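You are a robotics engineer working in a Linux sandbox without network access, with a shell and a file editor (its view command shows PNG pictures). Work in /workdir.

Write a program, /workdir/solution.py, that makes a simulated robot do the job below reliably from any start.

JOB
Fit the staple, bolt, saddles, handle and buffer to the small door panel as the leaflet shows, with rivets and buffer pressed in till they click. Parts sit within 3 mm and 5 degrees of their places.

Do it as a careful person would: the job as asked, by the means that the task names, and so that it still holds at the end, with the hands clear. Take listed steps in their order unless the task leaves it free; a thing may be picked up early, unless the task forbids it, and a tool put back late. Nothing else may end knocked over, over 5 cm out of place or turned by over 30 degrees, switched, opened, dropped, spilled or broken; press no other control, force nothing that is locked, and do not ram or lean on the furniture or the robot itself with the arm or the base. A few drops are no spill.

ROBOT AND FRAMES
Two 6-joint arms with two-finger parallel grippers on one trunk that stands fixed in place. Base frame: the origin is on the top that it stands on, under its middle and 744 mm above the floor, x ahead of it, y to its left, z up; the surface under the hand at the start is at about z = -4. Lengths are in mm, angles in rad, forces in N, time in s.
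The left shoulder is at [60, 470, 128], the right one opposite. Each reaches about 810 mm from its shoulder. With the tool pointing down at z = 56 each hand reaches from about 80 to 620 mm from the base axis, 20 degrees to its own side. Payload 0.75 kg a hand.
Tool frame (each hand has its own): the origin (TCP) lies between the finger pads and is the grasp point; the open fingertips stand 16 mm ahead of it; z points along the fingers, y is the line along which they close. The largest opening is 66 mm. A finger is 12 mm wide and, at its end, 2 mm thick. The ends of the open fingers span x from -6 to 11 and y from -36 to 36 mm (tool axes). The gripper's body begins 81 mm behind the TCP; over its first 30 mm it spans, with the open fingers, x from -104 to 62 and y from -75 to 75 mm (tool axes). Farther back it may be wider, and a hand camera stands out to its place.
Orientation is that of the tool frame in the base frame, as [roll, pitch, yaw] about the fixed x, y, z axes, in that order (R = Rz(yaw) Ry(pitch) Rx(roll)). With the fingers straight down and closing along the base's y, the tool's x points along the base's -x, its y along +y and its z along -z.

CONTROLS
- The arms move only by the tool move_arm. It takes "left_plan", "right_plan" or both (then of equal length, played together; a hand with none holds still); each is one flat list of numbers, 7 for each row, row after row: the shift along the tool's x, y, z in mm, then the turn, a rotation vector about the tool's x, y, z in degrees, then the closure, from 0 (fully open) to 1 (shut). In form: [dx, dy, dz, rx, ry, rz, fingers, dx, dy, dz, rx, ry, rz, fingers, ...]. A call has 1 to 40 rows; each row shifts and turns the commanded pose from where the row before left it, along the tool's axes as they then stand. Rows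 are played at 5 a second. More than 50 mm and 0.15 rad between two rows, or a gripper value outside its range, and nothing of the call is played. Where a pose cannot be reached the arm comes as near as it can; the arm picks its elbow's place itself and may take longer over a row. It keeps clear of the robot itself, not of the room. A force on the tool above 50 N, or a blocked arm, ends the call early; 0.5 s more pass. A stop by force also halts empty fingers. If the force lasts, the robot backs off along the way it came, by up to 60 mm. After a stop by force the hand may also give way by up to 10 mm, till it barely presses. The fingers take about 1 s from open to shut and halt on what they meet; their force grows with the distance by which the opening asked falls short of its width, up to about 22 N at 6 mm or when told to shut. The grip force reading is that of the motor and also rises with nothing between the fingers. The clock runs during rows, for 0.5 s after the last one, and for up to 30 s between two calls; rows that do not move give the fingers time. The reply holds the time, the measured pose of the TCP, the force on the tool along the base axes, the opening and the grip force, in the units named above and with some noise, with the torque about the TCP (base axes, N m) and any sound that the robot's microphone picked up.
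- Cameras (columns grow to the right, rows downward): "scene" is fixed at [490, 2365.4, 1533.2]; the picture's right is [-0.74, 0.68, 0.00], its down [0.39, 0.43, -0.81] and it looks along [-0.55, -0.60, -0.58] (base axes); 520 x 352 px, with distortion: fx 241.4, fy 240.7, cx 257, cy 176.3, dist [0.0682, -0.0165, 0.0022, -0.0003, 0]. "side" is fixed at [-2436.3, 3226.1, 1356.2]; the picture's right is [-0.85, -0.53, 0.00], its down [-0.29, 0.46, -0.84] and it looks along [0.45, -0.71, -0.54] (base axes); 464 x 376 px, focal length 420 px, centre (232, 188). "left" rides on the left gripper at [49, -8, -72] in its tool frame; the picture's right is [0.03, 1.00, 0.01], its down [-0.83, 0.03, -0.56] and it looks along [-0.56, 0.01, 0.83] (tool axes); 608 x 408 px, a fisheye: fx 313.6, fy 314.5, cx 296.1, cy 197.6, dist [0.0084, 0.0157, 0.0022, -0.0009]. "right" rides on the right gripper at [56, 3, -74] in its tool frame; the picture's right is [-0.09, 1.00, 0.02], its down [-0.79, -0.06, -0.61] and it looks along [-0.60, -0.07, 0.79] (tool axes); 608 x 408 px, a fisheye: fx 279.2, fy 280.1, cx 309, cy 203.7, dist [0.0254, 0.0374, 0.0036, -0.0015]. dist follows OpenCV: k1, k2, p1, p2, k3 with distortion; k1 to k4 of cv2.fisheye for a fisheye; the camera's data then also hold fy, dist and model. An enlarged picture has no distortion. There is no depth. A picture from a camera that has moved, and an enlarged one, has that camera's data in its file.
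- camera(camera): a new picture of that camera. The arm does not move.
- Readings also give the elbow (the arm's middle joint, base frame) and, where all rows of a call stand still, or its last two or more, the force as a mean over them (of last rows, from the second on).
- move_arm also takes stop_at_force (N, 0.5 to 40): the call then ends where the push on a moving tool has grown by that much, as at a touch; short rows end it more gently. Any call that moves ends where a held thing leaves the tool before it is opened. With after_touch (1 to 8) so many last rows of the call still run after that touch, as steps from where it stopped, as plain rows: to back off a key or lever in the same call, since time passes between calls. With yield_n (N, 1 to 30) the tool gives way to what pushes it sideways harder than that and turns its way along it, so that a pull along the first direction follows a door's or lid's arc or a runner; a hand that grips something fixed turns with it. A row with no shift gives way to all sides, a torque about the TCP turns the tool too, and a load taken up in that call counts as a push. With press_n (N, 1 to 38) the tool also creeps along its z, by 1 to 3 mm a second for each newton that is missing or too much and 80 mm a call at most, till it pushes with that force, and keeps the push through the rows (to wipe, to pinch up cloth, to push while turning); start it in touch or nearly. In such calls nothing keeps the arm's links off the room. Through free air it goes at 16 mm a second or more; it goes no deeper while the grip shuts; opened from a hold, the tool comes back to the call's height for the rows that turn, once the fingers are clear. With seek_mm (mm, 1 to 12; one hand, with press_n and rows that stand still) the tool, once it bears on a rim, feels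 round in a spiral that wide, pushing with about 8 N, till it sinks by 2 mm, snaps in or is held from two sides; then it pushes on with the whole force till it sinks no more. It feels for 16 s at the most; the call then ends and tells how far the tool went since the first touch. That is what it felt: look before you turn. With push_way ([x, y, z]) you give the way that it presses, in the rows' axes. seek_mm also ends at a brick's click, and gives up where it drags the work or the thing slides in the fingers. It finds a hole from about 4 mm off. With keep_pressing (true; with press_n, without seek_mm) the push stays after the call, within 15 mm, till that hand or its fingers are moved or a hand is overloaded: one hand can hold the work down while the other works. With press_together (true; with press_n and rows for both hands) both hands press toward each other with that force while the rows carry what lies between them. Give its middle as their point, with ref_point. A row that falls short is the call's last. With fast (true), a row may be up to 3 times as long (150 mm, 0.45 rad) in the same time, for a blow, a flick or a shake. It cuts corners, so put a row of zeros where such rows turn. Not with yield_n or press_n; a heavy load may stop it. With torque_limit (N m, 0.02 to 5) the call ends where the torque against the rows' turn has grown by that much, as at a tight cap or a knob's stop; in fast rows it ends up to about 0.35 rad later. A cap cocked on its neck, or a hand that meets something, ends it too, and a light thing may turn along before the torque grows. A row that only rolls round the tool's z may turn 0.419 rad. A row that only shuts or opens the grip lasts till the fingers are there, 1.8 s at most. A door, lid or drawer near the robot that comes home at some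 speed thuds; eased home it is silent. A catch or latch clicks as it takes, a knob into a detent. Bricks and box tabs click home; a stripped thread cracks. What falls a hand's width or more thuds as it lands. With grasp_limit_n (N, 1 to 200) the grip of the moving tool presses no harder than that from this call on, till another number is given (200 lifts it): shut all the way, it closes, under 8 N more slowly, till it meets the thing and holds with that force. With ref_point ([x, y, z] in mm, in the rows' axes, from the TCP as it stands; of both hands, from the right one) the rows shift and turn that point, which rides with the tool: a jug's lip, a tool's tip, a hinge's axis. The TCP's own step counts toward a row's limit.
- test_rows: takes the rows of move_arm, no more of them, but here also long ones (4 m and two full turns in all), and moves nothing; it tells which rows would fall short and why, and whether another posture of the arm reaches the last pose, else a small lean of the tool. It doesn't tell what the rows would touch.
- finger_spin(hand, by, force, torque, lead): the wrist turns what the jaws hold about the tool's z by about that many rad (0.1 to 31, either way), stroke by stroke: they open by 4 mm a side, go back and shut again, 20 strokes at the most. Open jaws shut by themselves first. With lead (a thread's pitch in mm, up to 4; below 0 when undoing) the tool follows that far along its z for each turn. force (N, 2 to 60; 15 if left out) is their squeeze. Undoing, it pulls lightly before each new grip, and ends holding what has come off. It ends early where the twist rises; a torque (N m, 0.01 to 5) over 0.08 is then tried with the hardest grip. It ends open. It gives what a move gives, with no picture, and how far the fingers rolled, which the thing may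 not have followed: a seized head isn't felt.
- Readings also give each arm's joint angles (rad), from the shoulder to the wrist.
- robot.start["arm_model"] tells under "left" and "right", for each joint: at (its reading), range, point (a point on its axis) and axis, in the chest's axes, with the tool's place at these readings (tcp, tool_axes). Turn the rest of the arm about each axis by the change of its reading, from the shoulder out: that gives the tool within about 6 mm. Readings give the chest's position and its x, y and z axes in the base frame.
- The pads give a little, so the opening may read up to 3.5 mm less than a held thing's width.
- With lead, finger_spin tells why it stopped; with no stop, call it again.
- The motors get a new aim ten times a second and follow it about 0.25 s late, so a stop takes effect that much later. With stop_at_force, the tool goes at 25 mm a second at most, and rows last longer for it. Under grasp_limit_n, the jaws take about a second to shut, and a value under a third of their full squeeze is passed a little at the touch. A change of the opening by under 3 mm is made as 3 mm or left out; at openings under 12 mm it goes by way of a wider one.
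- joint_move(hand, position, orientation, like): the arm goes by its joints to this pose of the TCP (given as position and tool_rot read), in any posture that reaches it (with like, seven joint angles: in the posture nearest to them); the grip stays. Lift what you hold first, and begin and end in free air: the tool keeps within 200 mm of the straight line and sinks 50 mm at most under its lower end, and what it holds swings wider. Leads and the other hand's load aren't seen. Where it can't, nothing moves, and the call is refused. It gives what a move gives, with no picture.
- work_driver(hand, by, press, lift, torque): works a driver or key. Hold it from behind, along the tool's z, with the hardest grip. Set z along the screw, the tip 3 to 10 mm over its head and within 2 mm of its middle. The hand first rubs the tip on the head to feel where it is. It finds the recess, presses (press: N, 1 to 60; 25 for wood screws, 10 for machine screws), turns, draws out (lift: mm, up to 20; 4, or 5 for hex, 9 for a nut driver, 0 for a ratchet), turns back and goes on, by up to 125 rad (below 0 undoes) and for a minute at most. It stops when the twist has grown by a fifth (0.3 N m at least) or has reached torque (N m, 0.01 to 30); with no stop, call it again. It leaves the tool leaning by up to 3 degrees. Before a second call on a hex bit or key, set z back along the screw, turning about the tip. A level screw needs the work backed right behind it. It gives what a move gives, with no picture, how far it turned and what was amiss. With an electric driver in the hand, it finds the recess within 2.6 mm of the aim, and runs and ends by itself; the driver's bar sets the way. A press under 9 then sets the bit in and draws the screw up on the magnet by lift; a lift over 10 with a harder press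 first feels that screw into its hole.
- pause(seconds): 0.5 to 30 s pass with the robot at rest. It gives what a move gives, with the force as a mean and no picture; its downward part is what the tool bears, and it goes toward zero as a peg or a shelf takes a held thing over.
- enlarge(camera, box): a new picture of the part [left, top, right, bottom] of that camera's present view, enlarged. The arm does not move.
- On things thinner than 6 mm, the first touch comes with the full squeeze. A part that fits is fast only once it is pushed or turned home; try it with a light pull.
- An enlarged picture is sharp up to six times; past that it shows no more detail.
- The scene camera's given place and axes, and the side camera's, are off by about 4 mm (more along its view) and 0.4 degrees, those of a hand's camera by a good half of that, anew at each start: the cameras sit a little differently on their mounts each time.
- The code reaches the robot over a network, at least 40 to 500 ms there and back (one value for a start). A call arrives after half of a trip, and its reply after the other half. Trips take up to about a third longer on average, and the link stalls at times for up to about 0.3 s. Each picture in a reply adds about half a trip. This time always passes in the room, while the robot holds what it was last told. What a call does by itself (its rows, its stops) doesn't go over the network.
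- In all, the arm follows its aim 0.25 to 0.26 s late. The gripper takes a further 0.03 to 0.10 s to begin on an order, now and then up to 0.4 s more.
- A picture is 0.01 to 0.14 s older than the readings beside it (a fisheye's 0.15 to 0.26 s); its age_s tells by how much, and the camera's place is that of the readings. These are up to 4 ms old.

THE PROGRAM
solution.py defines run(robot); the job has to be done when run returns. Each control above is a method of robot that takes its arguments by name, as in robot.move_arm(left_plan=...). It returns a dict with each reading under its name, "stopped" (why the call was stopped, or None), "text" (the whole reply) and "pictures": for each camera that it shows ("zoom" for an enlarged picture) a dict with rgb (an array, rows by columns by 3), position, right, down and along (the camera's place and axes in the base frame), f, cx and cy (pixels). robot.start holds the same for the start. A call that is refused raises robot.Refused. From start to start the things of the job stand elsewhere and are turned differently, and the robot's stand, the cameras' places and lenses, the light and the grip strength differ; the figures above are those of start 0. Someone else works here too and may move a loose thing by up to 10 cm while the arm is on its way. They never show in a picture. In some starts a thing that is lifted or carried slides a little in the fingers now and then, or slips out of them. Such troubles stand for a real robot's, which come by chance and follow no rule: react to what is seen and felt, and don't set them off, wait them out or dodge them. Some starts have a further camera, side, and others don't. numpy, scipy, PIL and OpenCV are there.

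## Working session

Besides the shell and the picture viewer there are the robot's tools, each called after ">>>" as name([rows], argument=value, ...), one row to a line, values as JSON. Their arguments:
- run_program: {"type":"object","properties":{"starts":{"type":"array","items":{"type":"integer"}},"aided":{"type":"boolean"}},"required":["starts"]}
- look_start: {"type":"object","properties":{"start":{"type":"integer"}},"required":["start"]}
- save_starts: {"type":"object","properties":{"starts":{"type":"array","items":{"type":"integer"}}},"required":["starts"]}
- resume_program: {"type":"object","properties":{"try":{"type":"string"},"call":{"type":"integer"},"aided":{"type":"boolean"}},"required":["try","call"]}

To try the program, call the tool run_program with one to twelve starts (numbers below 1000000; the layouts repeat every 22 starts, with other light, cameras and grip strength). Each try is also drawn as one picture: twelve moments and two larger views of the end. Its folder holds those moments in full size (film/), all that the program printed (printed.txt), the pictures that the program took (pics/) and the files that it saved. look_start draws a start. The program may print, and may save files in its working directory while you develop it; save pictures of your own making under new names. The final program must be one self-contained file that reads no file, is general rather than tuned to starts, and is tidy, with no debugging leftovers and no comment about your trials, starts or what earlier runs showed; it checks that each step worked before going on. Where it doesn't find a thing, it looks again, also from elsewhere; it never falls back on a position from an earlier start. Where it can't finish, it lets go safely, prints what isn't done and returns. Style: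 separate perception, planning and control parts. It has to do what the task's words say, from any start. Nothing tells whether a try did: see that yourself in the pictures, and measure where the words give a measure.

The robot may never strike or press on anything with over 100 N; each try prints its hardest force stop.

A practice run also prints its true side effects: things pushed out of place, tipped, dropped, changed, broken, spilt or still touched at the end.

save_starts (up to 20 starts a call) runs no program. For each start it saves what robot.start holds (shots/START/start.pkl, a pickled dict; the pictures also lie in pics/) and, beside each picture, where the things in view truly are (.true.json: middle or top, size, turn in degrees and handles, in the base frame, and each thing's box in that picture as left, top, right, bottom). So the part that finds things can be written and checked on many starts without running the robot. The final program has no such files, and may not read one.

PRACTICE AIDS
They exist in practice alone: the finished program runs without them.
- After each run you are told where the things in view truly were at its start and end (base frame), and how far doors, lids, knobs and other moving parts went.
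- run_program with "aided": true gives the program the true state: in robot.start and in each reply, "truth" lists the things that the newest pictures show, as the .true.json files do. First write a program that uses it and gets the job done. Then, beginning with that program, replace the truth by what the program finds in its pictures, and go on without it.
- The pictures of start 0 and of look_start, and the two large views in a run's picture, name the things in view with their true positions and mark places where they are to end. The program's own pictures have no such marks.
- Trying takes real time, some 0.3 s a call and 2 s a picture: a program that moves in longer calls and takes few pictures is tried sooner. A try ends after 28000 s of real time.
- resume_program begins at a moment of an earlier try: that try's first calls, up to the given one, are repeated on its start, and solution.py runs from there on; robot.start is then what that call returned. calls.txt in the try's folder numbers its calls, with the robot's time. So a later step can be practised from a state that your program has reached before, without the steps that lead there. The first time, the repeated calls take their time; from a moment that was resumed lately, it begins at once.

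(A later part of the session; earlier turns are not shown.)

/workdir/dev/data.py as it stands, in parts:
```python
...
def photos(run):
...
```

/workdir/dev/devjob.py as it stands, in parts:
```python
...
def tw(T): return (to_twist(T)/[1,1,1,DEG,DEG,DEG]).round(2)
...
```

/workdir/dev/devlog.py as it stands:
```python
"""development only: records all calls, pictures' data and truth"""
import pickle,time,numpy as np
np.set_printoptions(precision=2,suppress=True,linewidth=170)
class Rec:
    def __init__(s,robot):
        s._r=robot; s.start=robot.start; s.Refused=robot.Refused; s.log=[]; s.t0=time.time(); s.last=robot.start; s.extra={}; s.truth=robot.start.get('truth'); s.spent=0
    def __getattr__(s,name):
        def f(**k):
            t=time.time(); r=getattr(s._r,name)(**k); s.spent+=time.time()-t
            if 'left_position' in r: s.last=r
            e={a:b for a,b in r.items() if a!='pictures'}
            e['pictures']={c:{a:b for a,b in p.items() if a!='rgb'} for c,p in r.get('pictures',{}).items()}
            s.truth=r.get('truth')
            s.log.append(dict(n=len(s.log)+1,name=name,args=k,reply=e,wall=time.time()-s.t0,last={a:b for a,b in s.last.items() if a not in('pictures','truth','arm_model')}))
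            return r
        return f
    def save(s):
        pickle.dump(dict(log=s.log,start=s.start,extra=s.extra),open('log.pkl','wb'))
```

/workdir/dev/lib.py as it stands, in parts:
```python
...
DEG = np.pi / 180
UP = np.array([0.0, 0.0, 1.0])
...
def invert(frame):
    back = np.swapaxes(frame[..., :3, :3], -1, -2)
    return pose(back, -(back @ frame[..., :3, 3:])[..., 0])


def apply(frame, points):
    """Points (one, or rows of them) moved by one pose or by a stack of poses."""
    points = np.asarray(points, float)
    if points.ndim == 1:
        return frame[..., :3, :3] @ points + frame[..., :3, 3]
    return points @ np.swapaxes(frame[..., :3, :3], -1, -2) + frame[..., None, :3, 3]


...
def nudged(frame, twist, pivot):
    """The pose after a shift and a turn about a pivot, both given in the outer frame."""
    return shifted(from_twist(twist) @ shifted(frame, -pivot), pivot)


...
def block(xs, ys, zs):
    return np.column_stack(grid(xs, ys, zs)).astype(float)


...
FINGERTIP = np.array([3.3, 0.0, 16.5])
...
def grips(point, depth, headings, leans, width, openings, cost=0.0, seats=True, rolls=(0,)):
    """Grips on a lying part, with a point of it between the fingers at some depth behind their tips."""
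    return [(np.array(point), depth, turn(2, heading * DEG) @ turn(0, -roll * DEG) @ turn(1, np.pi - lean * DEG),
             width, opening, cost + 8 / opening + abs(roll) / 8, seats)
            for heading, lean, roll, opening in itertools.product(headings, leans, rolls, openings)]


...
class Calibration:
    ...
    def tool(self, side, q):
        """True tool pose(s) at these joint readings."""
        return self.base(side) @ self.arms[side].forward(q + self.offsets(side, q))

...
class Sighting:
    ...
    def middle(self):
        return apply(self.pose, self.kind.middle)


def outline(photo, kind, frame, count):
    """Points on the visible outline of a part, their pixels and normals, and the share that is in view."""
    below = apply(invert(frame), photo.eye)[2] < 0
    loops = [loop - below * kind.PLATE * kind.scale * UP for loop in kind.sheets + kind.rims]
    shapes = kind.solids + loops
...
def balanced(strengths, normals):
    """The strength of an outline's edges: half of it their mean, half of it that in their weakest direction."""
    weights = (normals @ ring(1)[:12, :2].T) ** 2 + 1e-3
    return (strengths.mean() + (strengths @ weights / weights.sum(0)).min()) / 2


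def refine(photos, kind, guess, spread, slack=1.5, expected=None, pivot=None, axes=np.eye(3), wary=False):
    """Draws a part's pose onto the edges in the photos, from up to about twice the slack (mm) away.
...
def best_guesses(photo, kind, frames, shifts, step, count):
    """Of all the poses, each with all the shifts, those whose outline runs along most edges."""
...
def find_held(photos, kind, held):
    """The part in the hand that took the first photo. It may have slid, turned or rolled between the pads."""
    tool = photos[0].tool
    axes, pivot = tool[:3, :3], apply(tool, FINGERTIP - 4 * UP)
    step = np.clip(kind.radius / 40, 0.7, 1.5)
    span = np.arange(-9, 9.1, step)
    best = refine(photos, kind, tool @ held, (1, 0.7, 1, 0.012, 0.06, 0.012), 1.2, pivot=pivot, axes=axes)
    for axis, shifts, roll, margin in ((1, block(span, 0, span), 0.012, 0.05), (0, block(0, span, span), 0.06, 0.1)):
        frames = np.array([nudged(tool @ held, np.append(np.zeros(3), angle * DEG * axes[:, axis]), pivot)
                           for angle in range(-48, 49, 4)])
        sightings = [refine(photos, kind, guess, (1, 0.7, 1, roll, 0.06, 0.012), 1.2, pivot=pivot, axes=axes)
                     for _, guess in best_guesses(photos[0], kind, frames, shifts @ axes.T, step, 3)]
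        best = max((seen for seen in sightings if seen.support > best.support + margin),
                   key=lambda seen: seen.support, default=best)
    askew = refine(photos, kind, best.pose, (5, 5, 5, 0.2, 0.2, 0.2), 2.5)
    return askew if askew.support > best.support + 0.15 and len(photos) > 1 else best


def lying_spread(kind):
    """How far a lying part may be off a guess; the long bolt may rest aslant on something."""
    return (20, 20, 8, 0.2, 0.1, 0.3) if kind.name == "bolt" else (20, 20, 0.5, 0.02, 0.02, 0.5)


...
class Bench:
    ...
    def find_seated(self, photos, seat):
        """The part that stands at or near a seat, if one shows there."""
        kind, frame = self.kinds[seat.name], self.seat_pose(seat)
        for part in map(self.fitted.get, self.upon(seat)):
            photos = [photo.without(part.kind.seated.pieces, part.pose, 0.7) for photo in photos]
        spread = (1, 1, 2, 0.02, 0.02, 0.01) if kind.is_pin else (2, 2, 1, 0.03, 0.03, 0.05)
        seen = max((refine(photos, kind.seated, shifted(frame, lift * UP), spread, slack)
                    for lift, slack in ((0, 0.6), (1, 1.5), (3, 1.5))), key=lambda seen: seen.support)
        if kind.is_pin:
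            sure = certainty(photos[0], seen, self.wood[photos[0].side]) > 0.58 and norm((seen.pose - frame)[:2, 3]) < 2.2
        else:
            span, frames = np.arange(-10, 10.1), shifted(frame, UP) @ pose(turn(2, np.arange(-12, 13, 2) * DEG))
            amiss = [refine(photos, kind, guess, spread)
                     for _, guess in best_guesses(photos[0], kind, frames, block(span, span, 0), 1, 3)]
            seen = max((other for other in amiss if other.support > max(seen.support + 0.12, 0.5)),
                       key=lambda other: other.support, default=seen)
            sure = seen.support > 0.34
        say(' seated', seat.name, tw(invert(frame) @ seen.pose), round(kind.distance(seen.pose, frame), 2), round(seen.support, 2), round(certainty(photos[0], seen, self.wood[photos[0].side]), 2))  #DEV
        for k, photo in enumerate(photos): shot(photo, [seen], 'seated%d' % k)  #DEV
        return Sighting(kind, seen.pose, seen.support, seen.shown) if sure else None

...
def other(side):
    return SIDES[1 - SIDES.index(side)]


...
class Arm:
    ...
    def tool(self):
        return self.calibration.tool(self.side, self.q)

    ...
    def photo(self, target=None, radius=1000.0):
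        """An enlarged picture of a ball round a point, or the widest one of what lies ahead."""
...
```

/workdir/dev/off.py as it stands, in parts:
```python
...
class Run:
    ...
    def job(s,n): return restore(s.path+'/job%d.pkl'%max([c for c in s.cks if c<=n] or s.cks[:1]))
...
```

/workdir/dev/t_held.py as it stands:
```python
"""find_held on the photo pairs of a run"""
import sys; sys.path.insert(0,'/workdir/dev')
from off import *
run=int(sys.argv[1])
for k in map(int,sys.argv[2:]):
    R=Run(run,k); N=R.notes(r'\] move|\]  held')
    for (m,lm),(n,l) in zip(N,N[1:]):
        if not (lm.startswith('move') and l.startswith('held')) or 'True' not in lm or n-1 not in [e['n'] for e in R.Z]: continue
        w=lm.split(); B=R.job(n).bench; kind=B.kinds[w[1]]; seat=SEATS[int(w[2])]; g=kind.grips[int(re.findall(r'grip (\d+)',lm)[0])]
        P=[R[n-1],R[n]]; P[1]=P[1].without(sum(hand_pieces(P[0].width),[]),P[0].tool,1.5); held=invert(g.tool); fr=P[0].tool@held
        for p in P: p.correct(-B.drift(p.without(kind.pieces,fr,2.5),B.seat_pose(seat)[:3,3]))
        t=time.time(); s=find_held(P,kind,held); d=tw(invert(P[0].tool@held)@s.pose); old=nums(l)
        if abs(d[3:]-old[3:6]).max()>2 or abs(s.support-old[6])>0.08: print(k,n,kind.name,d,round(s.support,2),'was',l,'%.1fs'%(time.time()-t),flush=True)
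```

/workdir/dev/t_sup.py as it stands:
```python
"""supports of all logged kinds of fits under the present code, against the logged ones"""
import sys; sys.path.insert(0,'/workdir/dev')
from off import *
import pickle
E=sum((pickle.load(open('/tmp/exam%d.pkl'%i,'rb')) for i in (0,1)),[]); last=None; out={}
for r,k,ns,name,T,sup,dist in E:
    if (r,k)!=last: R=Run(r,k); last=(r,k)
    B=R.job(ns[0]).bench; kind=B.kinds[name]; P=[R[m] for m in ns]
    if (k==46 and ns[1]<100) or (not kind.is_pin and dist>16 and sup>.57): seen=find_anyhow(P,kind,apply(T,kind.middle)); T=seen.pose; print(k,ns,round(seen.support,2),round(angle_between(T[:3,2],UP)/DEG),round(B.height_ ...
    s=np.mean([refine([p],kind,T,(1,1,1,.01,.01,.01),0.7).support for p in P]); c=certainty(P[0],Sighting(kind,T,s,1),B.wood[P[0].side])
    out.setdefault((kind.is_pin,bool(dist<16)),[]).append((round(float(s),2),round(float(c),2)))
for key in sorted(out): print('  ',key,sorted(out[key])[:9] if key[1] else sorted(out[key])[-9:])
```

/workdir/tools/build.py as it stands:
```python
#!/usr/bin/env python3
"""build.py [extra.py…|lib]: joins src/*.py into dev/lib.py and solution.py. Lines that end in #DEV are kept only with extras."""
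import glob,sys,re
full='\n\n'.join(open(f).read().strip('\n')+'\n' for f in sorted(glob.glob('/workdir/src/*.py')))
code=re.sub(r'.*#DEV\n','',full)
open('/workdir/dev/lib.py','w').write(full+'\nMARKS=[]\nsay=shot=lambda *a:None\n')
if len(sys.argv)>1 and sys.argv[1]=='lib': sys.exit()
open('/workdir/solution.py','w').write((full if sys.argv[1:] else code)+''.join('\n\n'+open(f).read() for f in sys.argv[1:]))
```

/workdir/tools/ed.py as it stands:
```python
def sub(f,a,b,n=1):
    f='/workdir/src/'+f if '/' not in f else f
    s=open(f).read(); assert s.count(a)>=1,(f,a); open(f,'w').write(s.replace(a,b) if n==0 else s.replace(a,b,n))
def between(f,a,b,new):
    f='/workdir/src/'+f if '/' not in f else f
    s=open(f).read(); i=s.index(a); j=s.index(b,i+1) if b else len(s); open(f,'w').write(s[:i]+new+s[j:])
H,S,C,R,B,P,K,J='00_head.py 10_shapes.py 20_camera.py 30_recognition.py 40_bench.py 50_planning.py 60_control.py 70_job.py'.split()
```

View /tmp/o.png

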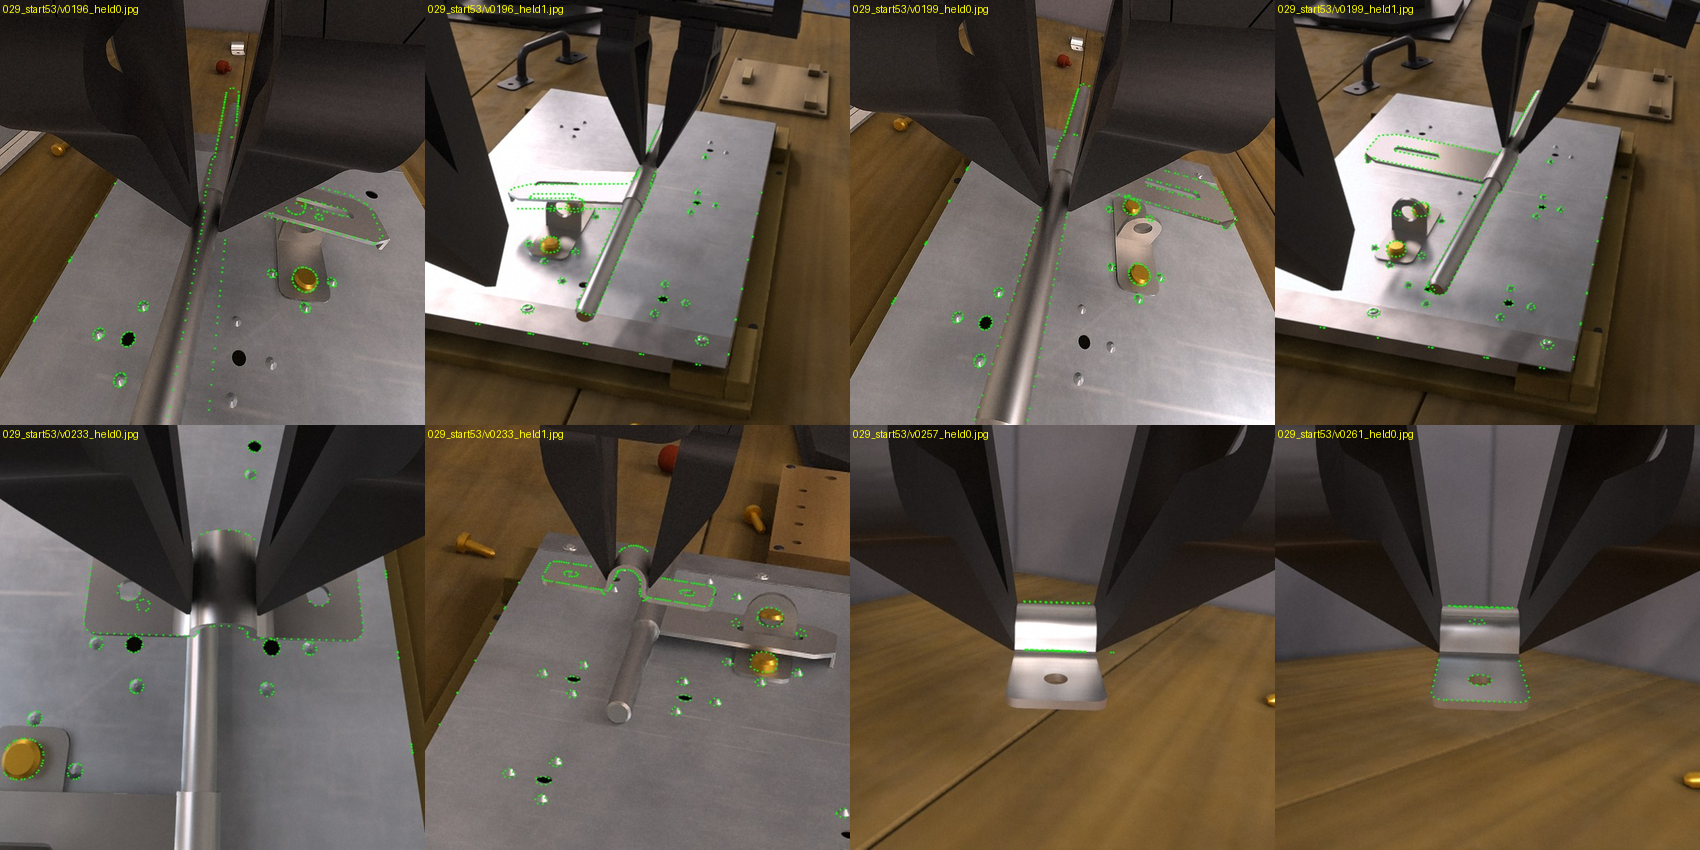

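```bash
cd /workdir && cat > /tmp/e.py <<'EOF'
import sys; sys.path.insert(0,'/workdir/tools')
from ed import *
between(R,'    for axis, shifts, roll, margin in','def lying_spread','''    pitching, rolling = (1, block(span, 0, span), 0.012, 0.05), (0, block(0, span, span), 0.06, 0.1)
    for axis, shifts, roll, margin in (pitching, rolling, pitching):
        frames = np.array([nudged(best.pose, np.append(np.zeros(3), angle * DEG * axes[:, axis]), pivot)
                           for angle in range(-48, 49, 4)])
        sightings = [refine(photos, kind, guess, (1, 0.7, 1, roll, 0.06, 0.012), 1.2, pivot=pivot, axes=axes)
                     for _, guess in best_guesses(photos[0], kind, frames, shifts @ axes.T, step, 3)]
        best = best.unless_beaten(sightings, margin)
    if len(photos) > 1:
        best = best.unless_beaten([refine(photos, kind, best.pose, (5, 5, 5, 0.2, 0.2, 0.2), slack)
                                   for slack in (2.5, 5)], 0.13)
    return best


''')
sub(R,'''        return apply(self.pose, self.kind.middle)
''','''        return apply(self.pose, self.kind.middle)

    def unless_beaten(self, rivals, margin):
        """This sighting, or the best rival that has clearly more support and shows about as much."""
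        return max((seen for seen in rivals if seen.support > self.support + margin and seen.shown > 0.6 * self.shown),
                   key=lambda seen: seen.support, default=self)
''')
sub(B,'''            seen = max((other for other in amiss if other.support > max(seen.support + 0.12, 0.5)),
                       key=lambda other: other.support, default=seen)
''','''            seen = seen.unless_beaten(amiss, max(0.12, 0.5 - seen.support))
''')
EOF
python3 /tmp/e.py; python3 tools/build.py lib; cd dev; cat > /tmp/a.py <<'EOF'
import sys; sys.path.insert(0,'/workdir/dev')
from off import *
R=Run(29,53); B=R.job(257).bench; kind=B.kinds['saddle']; held=invert(kind.grips[38].tool); p=R[257]
s=find_held([p],kind,held); print(tw(invert(p.tool@held)@s.pose),s.support,s.shown)
EOF
export OMP_NUM_THREADS=1; python3 /tmp/a.py; (timeout 570 python3 t_held.py 27 0 7 27 31 22 24 25 28 29 32 > /tmp/1.txt 2>&1 &  timeout 570 python3 t_held.py 29 47 50 53 55 54 44 46 48 49 51 > /tmp/2.txt 2>&1; wait); cat /tmp/1.txt /tmp/2.txt
```

```text
[ -0.16  -0.26  -0.81  -0.27 -22.53  -0.09] 0.8626384767749737 0.6971830985915493
0 432 rivet [ 1.34 -0.41 -0.47 -2.53  2.65  0.1 ] 0.79 was held [ 0.56 -0.17 -1.04 -4.41 -0.16 -4.39] 0.86 9.1 0.4s
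7 90 staple [-0.   -0.12 -0.05 -0.13  0.2   0.15] 0.57 was held [-0.02 -0.44 -0.16 -0.16  0.12  0.82] 0.48 2.4 0.4s
7 272 rivet [ 0.38  0.04 -0.04  0.38 -0.89  0.02] 0.72 was held [ 0.11  0.06 -0.24  0.3  -0.2   0.02] 0.63 8.8 0.4s
27 136 rivet [-0.52 -0.69 -0.9  -1.13 -0.33 -0.03] 0.63 was held [-0.58 -0.8  -0.58 -1.04  1.82 -0.03] 0.52 9.0 0.4s
27 618 buffer [ 0.58 -0.36  0.74  0.02 -0.32  0.  ] 0.61 was held [-0.45 -0.41  0.11 -0.04 -0.07  0.01] 0.7 14.4 0.4s
31 346 rivet [ 1.34 -0.09 -0.83 -0.13 -3.15  0.02] 0.51 was held [ 0.65 -0.12 -0.38  0.26  0.28  0.02] 0.51 9.2 0.4s
31 613 buffer [ 0.63 -0.32  1.31 -0.04 -0.11 -0.01] 0.78 was held [-0.43 -0.19  0.33 -0.07  0.06 -0.02] 0.7 14.7 0.4s
22 131 rivet [ 0.76  0.11 -1.82  0.57  0.35 -0.04] 0.77 was held [ 1.96  0.12 -1.22  0.33 -4.02  0.01] 0.74 9.0 0.4s
22 279 saddle [ 0.03  0.13  0.13  3.12  0.04 -0.06] 0.51 was held [ 0.03  0.47  0.06  0.14 -0.01 -0.33] 0.62 13.3 0.5s
24 129 rivet [ 1.21 -0.02  1.06 -1.24  3.57  0.09] 0.66 was held [-0.   -0.13 -0.18 -0.33 -1.33  0.01] 0.7 9.0 0.4s
24 307 rivet [ 0.26 -0.16 -1.93 -6.85  0.1  -7.5 ] 0.69 was held [ 0.36 -0.14 -1.19 -6.94  0.34 -9.53] 0.64 9.0 0.4s
25 144 rivet [ 0.17  0.   -0.27 -0.62  0.03 -0.  ] 0.82 was held [-0.03 -0.03 -0.23 -0.54  0.98  0.  ] 0.72 8.9 0.4s
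25 165 rivet [ 0.3   0.14 -0.32  0.17 -0.12  0.01] 0.81 was held [-2.34  0.18  0.52 -0.05 -3.88  0.01] 0.7 8.9 0.4s
29 447 rivet [ 0.42 -0.09 -0.37  0.11 -1.88  0.03] 0.73 was held [ 0.01 -0.05 -1.69  0.    0.16  0.03] 0.69 8.8 0.4s
32 301 rivet [-0.25  0.31 -0.02  3.69 -0.17  2.62] 0.79 was held [-0.54  0.66 -0.39  1.52 -0.41  0.03] 0.71 9.4 0.4s
53 196 bolt [-0.23  0.3  -6.92  9.65  8.14 -1.06] 0.62 was held [ 1.14 -1.31 -8.22 10.67  0.95  1.71] 0.36 9.0 0.4s
53 279 saddle [ 0.07  0.1   1.04 -0.14 -0.71  0.02] 0.63 was held [-0.01 -0.84  0.2  -3.39 -0.57 -0.2 ] 0.52 13.7 0.5s
53 463 rivet [-0.18  0.47 -0.51  1.09 -1.05  0.03] 0.62 was held [ 1.32  0.35 -0.52  1.21  2.43 -0.02] 0.49 9.2 0.4s
55 281 saddle [-0.03  0.01  0.28  3.41 -0.36  0.04] 0.45 was held [-0.02 -0.03  0.29  0.51 -0.33  0.07] 0.47 13.4 0.4s
54 231 saddle [-0.08 -1.16  0.5  -3.07 -0.29  0.19] 0.45 was held [-0.14 -0.05  1.71 -0.44 -0.13  0.01] 0.46 13.8 0.5s
44 150 rivet [ 0.27  0.24 -1.22 -0.59 -1.23 -0.  ] 0.55 was held [-0.02 -0.12 -1.12  0.66  0.52 -0.01] 0.64 9.1 0.4s
46 132 staple [-0.02 -0.42  1.33 -1.61 -0.16  0.66] 0.55 was held [ 0.06 -0.19 -0.28  1.08 -0.8   0.37] 0.48 2.2 0.4s
48 83 staple [ 0.08 -0.07  1.06  2.01  0.11  0.58] 0.61 was held [ 0.02 -0.83  0.23 -4.99  0.31  0.37] 0.56 1.9 0.5s
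48 504 rivet [ 0.41  0.3  -0.31  3.23 -0.83 -0.04] 0.82 was held [-0.54  0.13 -0.89  4.69 -0.7   5.59] 0.87 8.8 0.4s
49 132 rivet [ 0.52 -0.25 -0.65 -0.99 -0.41  0.03] 0.77 was held [-0.08 -0.31 -0.88 -0.36  0.75  0.02] 0.66 9.0 0.4s
49 156 rivet [ 1.42  0.13 -0.46  0.12 -3.1  -0.03] 0.63 was held [ 3.3  -0.18 -1.13  0.17  3.77 -0.09] 0.7 9.0 0.4s
51 221 saddle [ 0.01  0.62 -0.12  1.46  0.4  -0.16] 0.54 was held [-0.04  0.52  0.13 -0.57  0.16 -0.08] 0.59 12.9 0.5s
```

```bash
cd /workdir && cat > /tmp/e.py <<'EOF'
import sys; sys.path.insert(0,'/workdir/tools')
from ed import *
between(R,'def find_held','def lying_spread','''def find_held(photos, kind, held):
    """The part in the hand that took the first photo. It may have slid, turned or rolled between the pads."""
    tool = photos[0].tool
    axes, pivot = tool[:3, :3], apply(tool, FINGERTIP - 4 * UP)
    step = np.clip(kind.radius / 40, 0.7, 1.5)
    span = np.arange(-9, 9.1, step)

    def fit(guess, roll):
        spread = (1, 0.7, 1, roll, 0.06, 0.012)
        return refine(photos, kind, guess, spread, 1.2, pivot=pivot, axes=axes, wary=len(photos) == 1)

    best = fit(tool @ held, 0.012)
    pitching, rolling = (1, block(span, 0, span), 0.012, 0.05), (0, block(0, span, span), 0.06, 0.1)
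    for axis, shifts, roll, margin in (pitching, rolling, pitching):
        frames = np.array([nudged(best.pose, np.append(np.zeros(3), angle * DEG * axes[:, axis]), pivot)
                           for angle in range(-48, 49, 4)])
        guesses = best_guesses(photos[0], kind, frames, shifts @ axes.T, step, 3)
        best = best.unless_beaten([fit(guess, roll) for _, guess in guesses], margin)
    if len(photos) > 1:
        askew = [refine(photos, kind, best.pose, (5, 5, 5, 0.2, 0.2, 0.2), slack) for slack in (2.5, 5)]
        best = best.unless_beaten(askew, 0.13)
    return best


''')
EOF
python3 /tmp/e.py; python3 tools/build.py dev/devjob.py; cd dev; export OMP_NUM_THREADS=1; python3 /tmp/a.py; python3 t_plan.py 0 2 6 7 9 10 2>&1 | cut -c1-330
```

```text
[ -0.16  -0.26  -0.81  -0.27 -22.53  -0.09] 0.8625544465924806 0.6971830985915493
0 [] sta:r1(0,0) riv:r3(34,44) riv:r2(29,49) bol:l8(4,9)>r1(0,0) sad:r1(0,0) sad:r1(0,0) riv:r3(28,49) riv:r5(23,54) riv:r8(0,0)>r2(28,49) riv:r9(14,14)>r3(33,44) han:l1(0,0) riv:r17(0,0)>r4(28,49) riv:RAKEr [ 217.76 -355.79   20.97   -1.91    2.49    0.  ] [-21.25   5.69   0.  ] buf:r3(35,54) 23s
2 [] sta:r1(0,0) riv:r4(29,49) riv:r3(29,49) bol:l5(32,29). sad:r1(0,0) sad:r8(19,19) riv:r3(34,44) riv:r4(28,49) riv:r3(28,49) riv:r5(24,54) han:l1(0,0) riv:r9(14,14)>l3(28,49) riv:l9(15,14)>l2(28,49) buf:r3(35,54) 10s
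6 [] sta:r1(0,0) riv:r4(24,54) riv:r4(24,54) bol:l2(5,9). sad:r1(10,10) sad:r1(0,0) riv:r3(23,54). riv:r3(29,49) riv:r2(28,49) riv:r3(34,44) han:l1(0,0) riv:r12(14,14)>r5(33,44). riv:r9(15,14)>r3(33,44) buf:r8(0,0)>r3(35,54) 12s
7 [] sta:r1(0,0) riv:r3(29,49) riv:r3(24,54) bol:Ll9(3,0)>r1(0,0) sad:r1(10,9) sad:r1(0,0) riv:r4(24,54) riv:r3(29,49) riv:r3(28,49) riv:r12(14,14)>r3(33,44) han:l1(0,0) riv:r9(0,0)>l3(28,49) riv:r8(0,0)>r2(28,49) buf:r11(30,29)>r3(35,54) 21s
9 [] sta:r1(0,0) riv:r3(34,44) riv:r4(24,54) bol:Ll10(4,0) sad:r2(10,9) sad:r2(9,9) riv:r8(0,0)>r2(28,49). riv:r8(0,0)>r3(33,44) riv:r8(0,0)>r2(28,49) riv:r13(15,14)>r3(33,44) han:l1(0,0) riv:r11(14,14)>r4(28,49). riv:r18(15,14)>r3(33,44) buf:r3(34,54) 30s
10 [] sta:r1(0,0) riv:r3(34,44) riv:r3(29,49). bol:l1(2,0) sad:r1(10,9) sad:r1(0,0) riv:r4(28,49) riv:r3(33,44) riv:r4(24,54) riv:r9(15,14)>r3(33,44) han:l7(38,38) riv:r11(15,14)>l5(23,54) riv:r8(0,0)>r3(33,44) buf:r8(0,0)>r3(35,54) 15s
```

```bash
cd /workdir && cat > /tmp/e.py <<'EOF'
import sys; sys.path.insert(0,'/workdir/tools')
from ed import *
sub(R,'''** 2 + 1e-3
    return (strengths.mean() + (strengths @ weights / weights.sum(0)).min()) / 2''','''** 2
    return (strengths.mean() + (strengths @ weights / np.maximum(weights.sum(0), len(weights) / 8)).min()) / 2''')
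EOF
python3 /tmp/e.py; python3 tools/build.py dev/devjob.py; cd dev; export OMP_NUM_THREADS=1; python3 /tmp/a.py; python3 t_sup.py | tail -4; cd ..; for k in 44 50; do grep -A22 "left the tool" runs/029_start$k/notes.txt | grep -v "drift\|settle\|checkpoint" | cut -c1-140; done
```

```text
[ 1.03 -0.25 -0.32 -0.18  1.24 -0.05] 0.5748750905647242 0.7339449541284404
   (False, False) [(0.58, 0.63), (0.59, 0.69), (0.59, 0.71), (0.59, 0.84), (0.6, 0.1), (0.6, 0.27), (0.6, 0.78), (0.63, 0.75), (0.65, 0.73)]
   (False, True) [(0.47, 0.72), (0.5, 0.75), (0.61, 0.86), (0.61, 0.86), (0.62, 0.87), (0.62, 0.87), (0.63, 0.88), (0.64, 0.89), (0.66, 0.91)]
   (True, False) [(0.31, 0.51), (0.31, 0.53), (0.32, 0.57), (0.33, 0.51), (0.33, 0.58), (0.34, -0.01), (0.34, 0.46), (0.36, 0.61), (0.42, -0.25)]
   (True, True) [(0.43, 0.68), (0.45, 0.7), (0.45, 0.7), (0.48, 0.73), (0.49, 0.74), (0.5, 0.75), (0.5, 0.75), (0.51, 0.76), (0.51, 0.76)]
[224] !! None stopped in row 3 (right hand): the held thing left the tool; the commanded pose is now the measured one
[224] SETBACK the right arm stopped in row 3 (right hand): the held thing left the tool; the commanded pose is now the measured one
[228] overview 0 right ['saddle']
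[229]  suspect saddle [ 392.85 -378.43    2.  ] 0.81 ('saddle', (0.82), (1.0), True_)
[229] move saddle 4 right True 3.3 [ 274.3  -488.41    2.17] grip 2 to [348.08 -90.14  24.01] leeway 0
[231]  pick moved [ 0.26 -0.07  0.23] 0.5 0.77 1.0 0.78
[234]  at grip [0.26 0.61 0.13] [0.48, 0.1, 1.35]
[235]  shut 13.5 14.7 [-0.27  1.02 -0.4 ] 2
[239]  held [ 0.23 -1.08  0.64  0.01 -0.3   0.21] 0.54 13.5
[249]  down [-0.6  -0.09  5.2 ] 4 7.6 [0.21, 0.55, 1.05]
[250]  down [0.27 0.01 0.38] -2 7.6 [-0.31, 0.15, 5.08]
[254]  seated saddle [ 0.11 -0.15  0.4   0.19 -0.08  0.13] 0.49 0.58 0.83
[254] move saddle 5 right True 2.3 [ 392.91 -378.66    2.17] grip 2 to [ 339.2  -195.86   24.01] leeway 0
[256]  pick moved [-0.1   0.24  0.15] 0.4 0.81 1.0 0.82
[280] !! None stopped in row 1 (right hand): the held thing left the tool; the commanded pose is now the measured one
[280] SETBACK the right arm stopped in row 1 (right hand): the held thing left the tool; the commanded pose is now the measured one
[284] overview 0 right ['saddle']
[285]  suspect saddle [ 129.05 -247.59   -2.88] 0.85 ('saddle', (0.83), (1.0), True_)
[285] move saddle 4 right True 2.7 [  29.25 -256.31   -2.67] grip 1 to [295.77  -6.26  19.74] leeway 0
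[287]  pick moved [-0.22  0.76  0.07] 0.8 0.82 0.78 0.83
[290]  at grip [ 0.73 -0.1   0.33] [0.06, 0.26, 1.08]
[291]  shut 13.9 15.1 [ 1.01  0.2  -0.19] 3
[293] !! None stopped in row 7 (right hand): the held thing left the tool; the commanded pose is now the measured one
[293] SETBACK the right arm stopped in row 7 (right hand): the held thing left the tool; the commanded pose is now the measured one
[297] overview 0 right ['saddle']
[298]  suspect saddle [  43.93 -207.38   -2.87] 0.85 ('saddle', (0.86), (1.0), True_)
[298] move saddle 4 right True 3.8 [ 129.22 -247.78   -2.65] grip 5 to [295.77  -6.26  19.74] leeway 0
[300]  pick moved [-0.08  0.43  0.08] 0.5 0.85 0.61 0.83
[303]  at grip [ 0.65 -0.95  0.43] [-0.13, 0.46, 1.43]
[304]  shut 13.9 15.1 [ 0.58 -1.03  0.15] 4
[308]  held [-0.36 -0.09  0.65 -0.02  0.63  0.44] 0.54 13.9
[315]  down [-0.51 -0.08  2.79] 4 7.8 [-0.17, 0.62, 0.61]
[316]  down [0.29 1.8  0.83] -2 7.8 [-0.72, -1.79, 5.39]
[320]  seated saddle [-0.64 -0.14  0.25 -0.08 -0.11 -0.65] 0.96 0.5 0.7
[320] move saddle 5 right True 3.4 [  44.04 -207.47   -2.71] grip 4 to [ 299.88 -114.96   19.74] leeway 0
[322]  pick moved [0.44 0.12 0.05] 0.5 0.79 1.0 0.86
```

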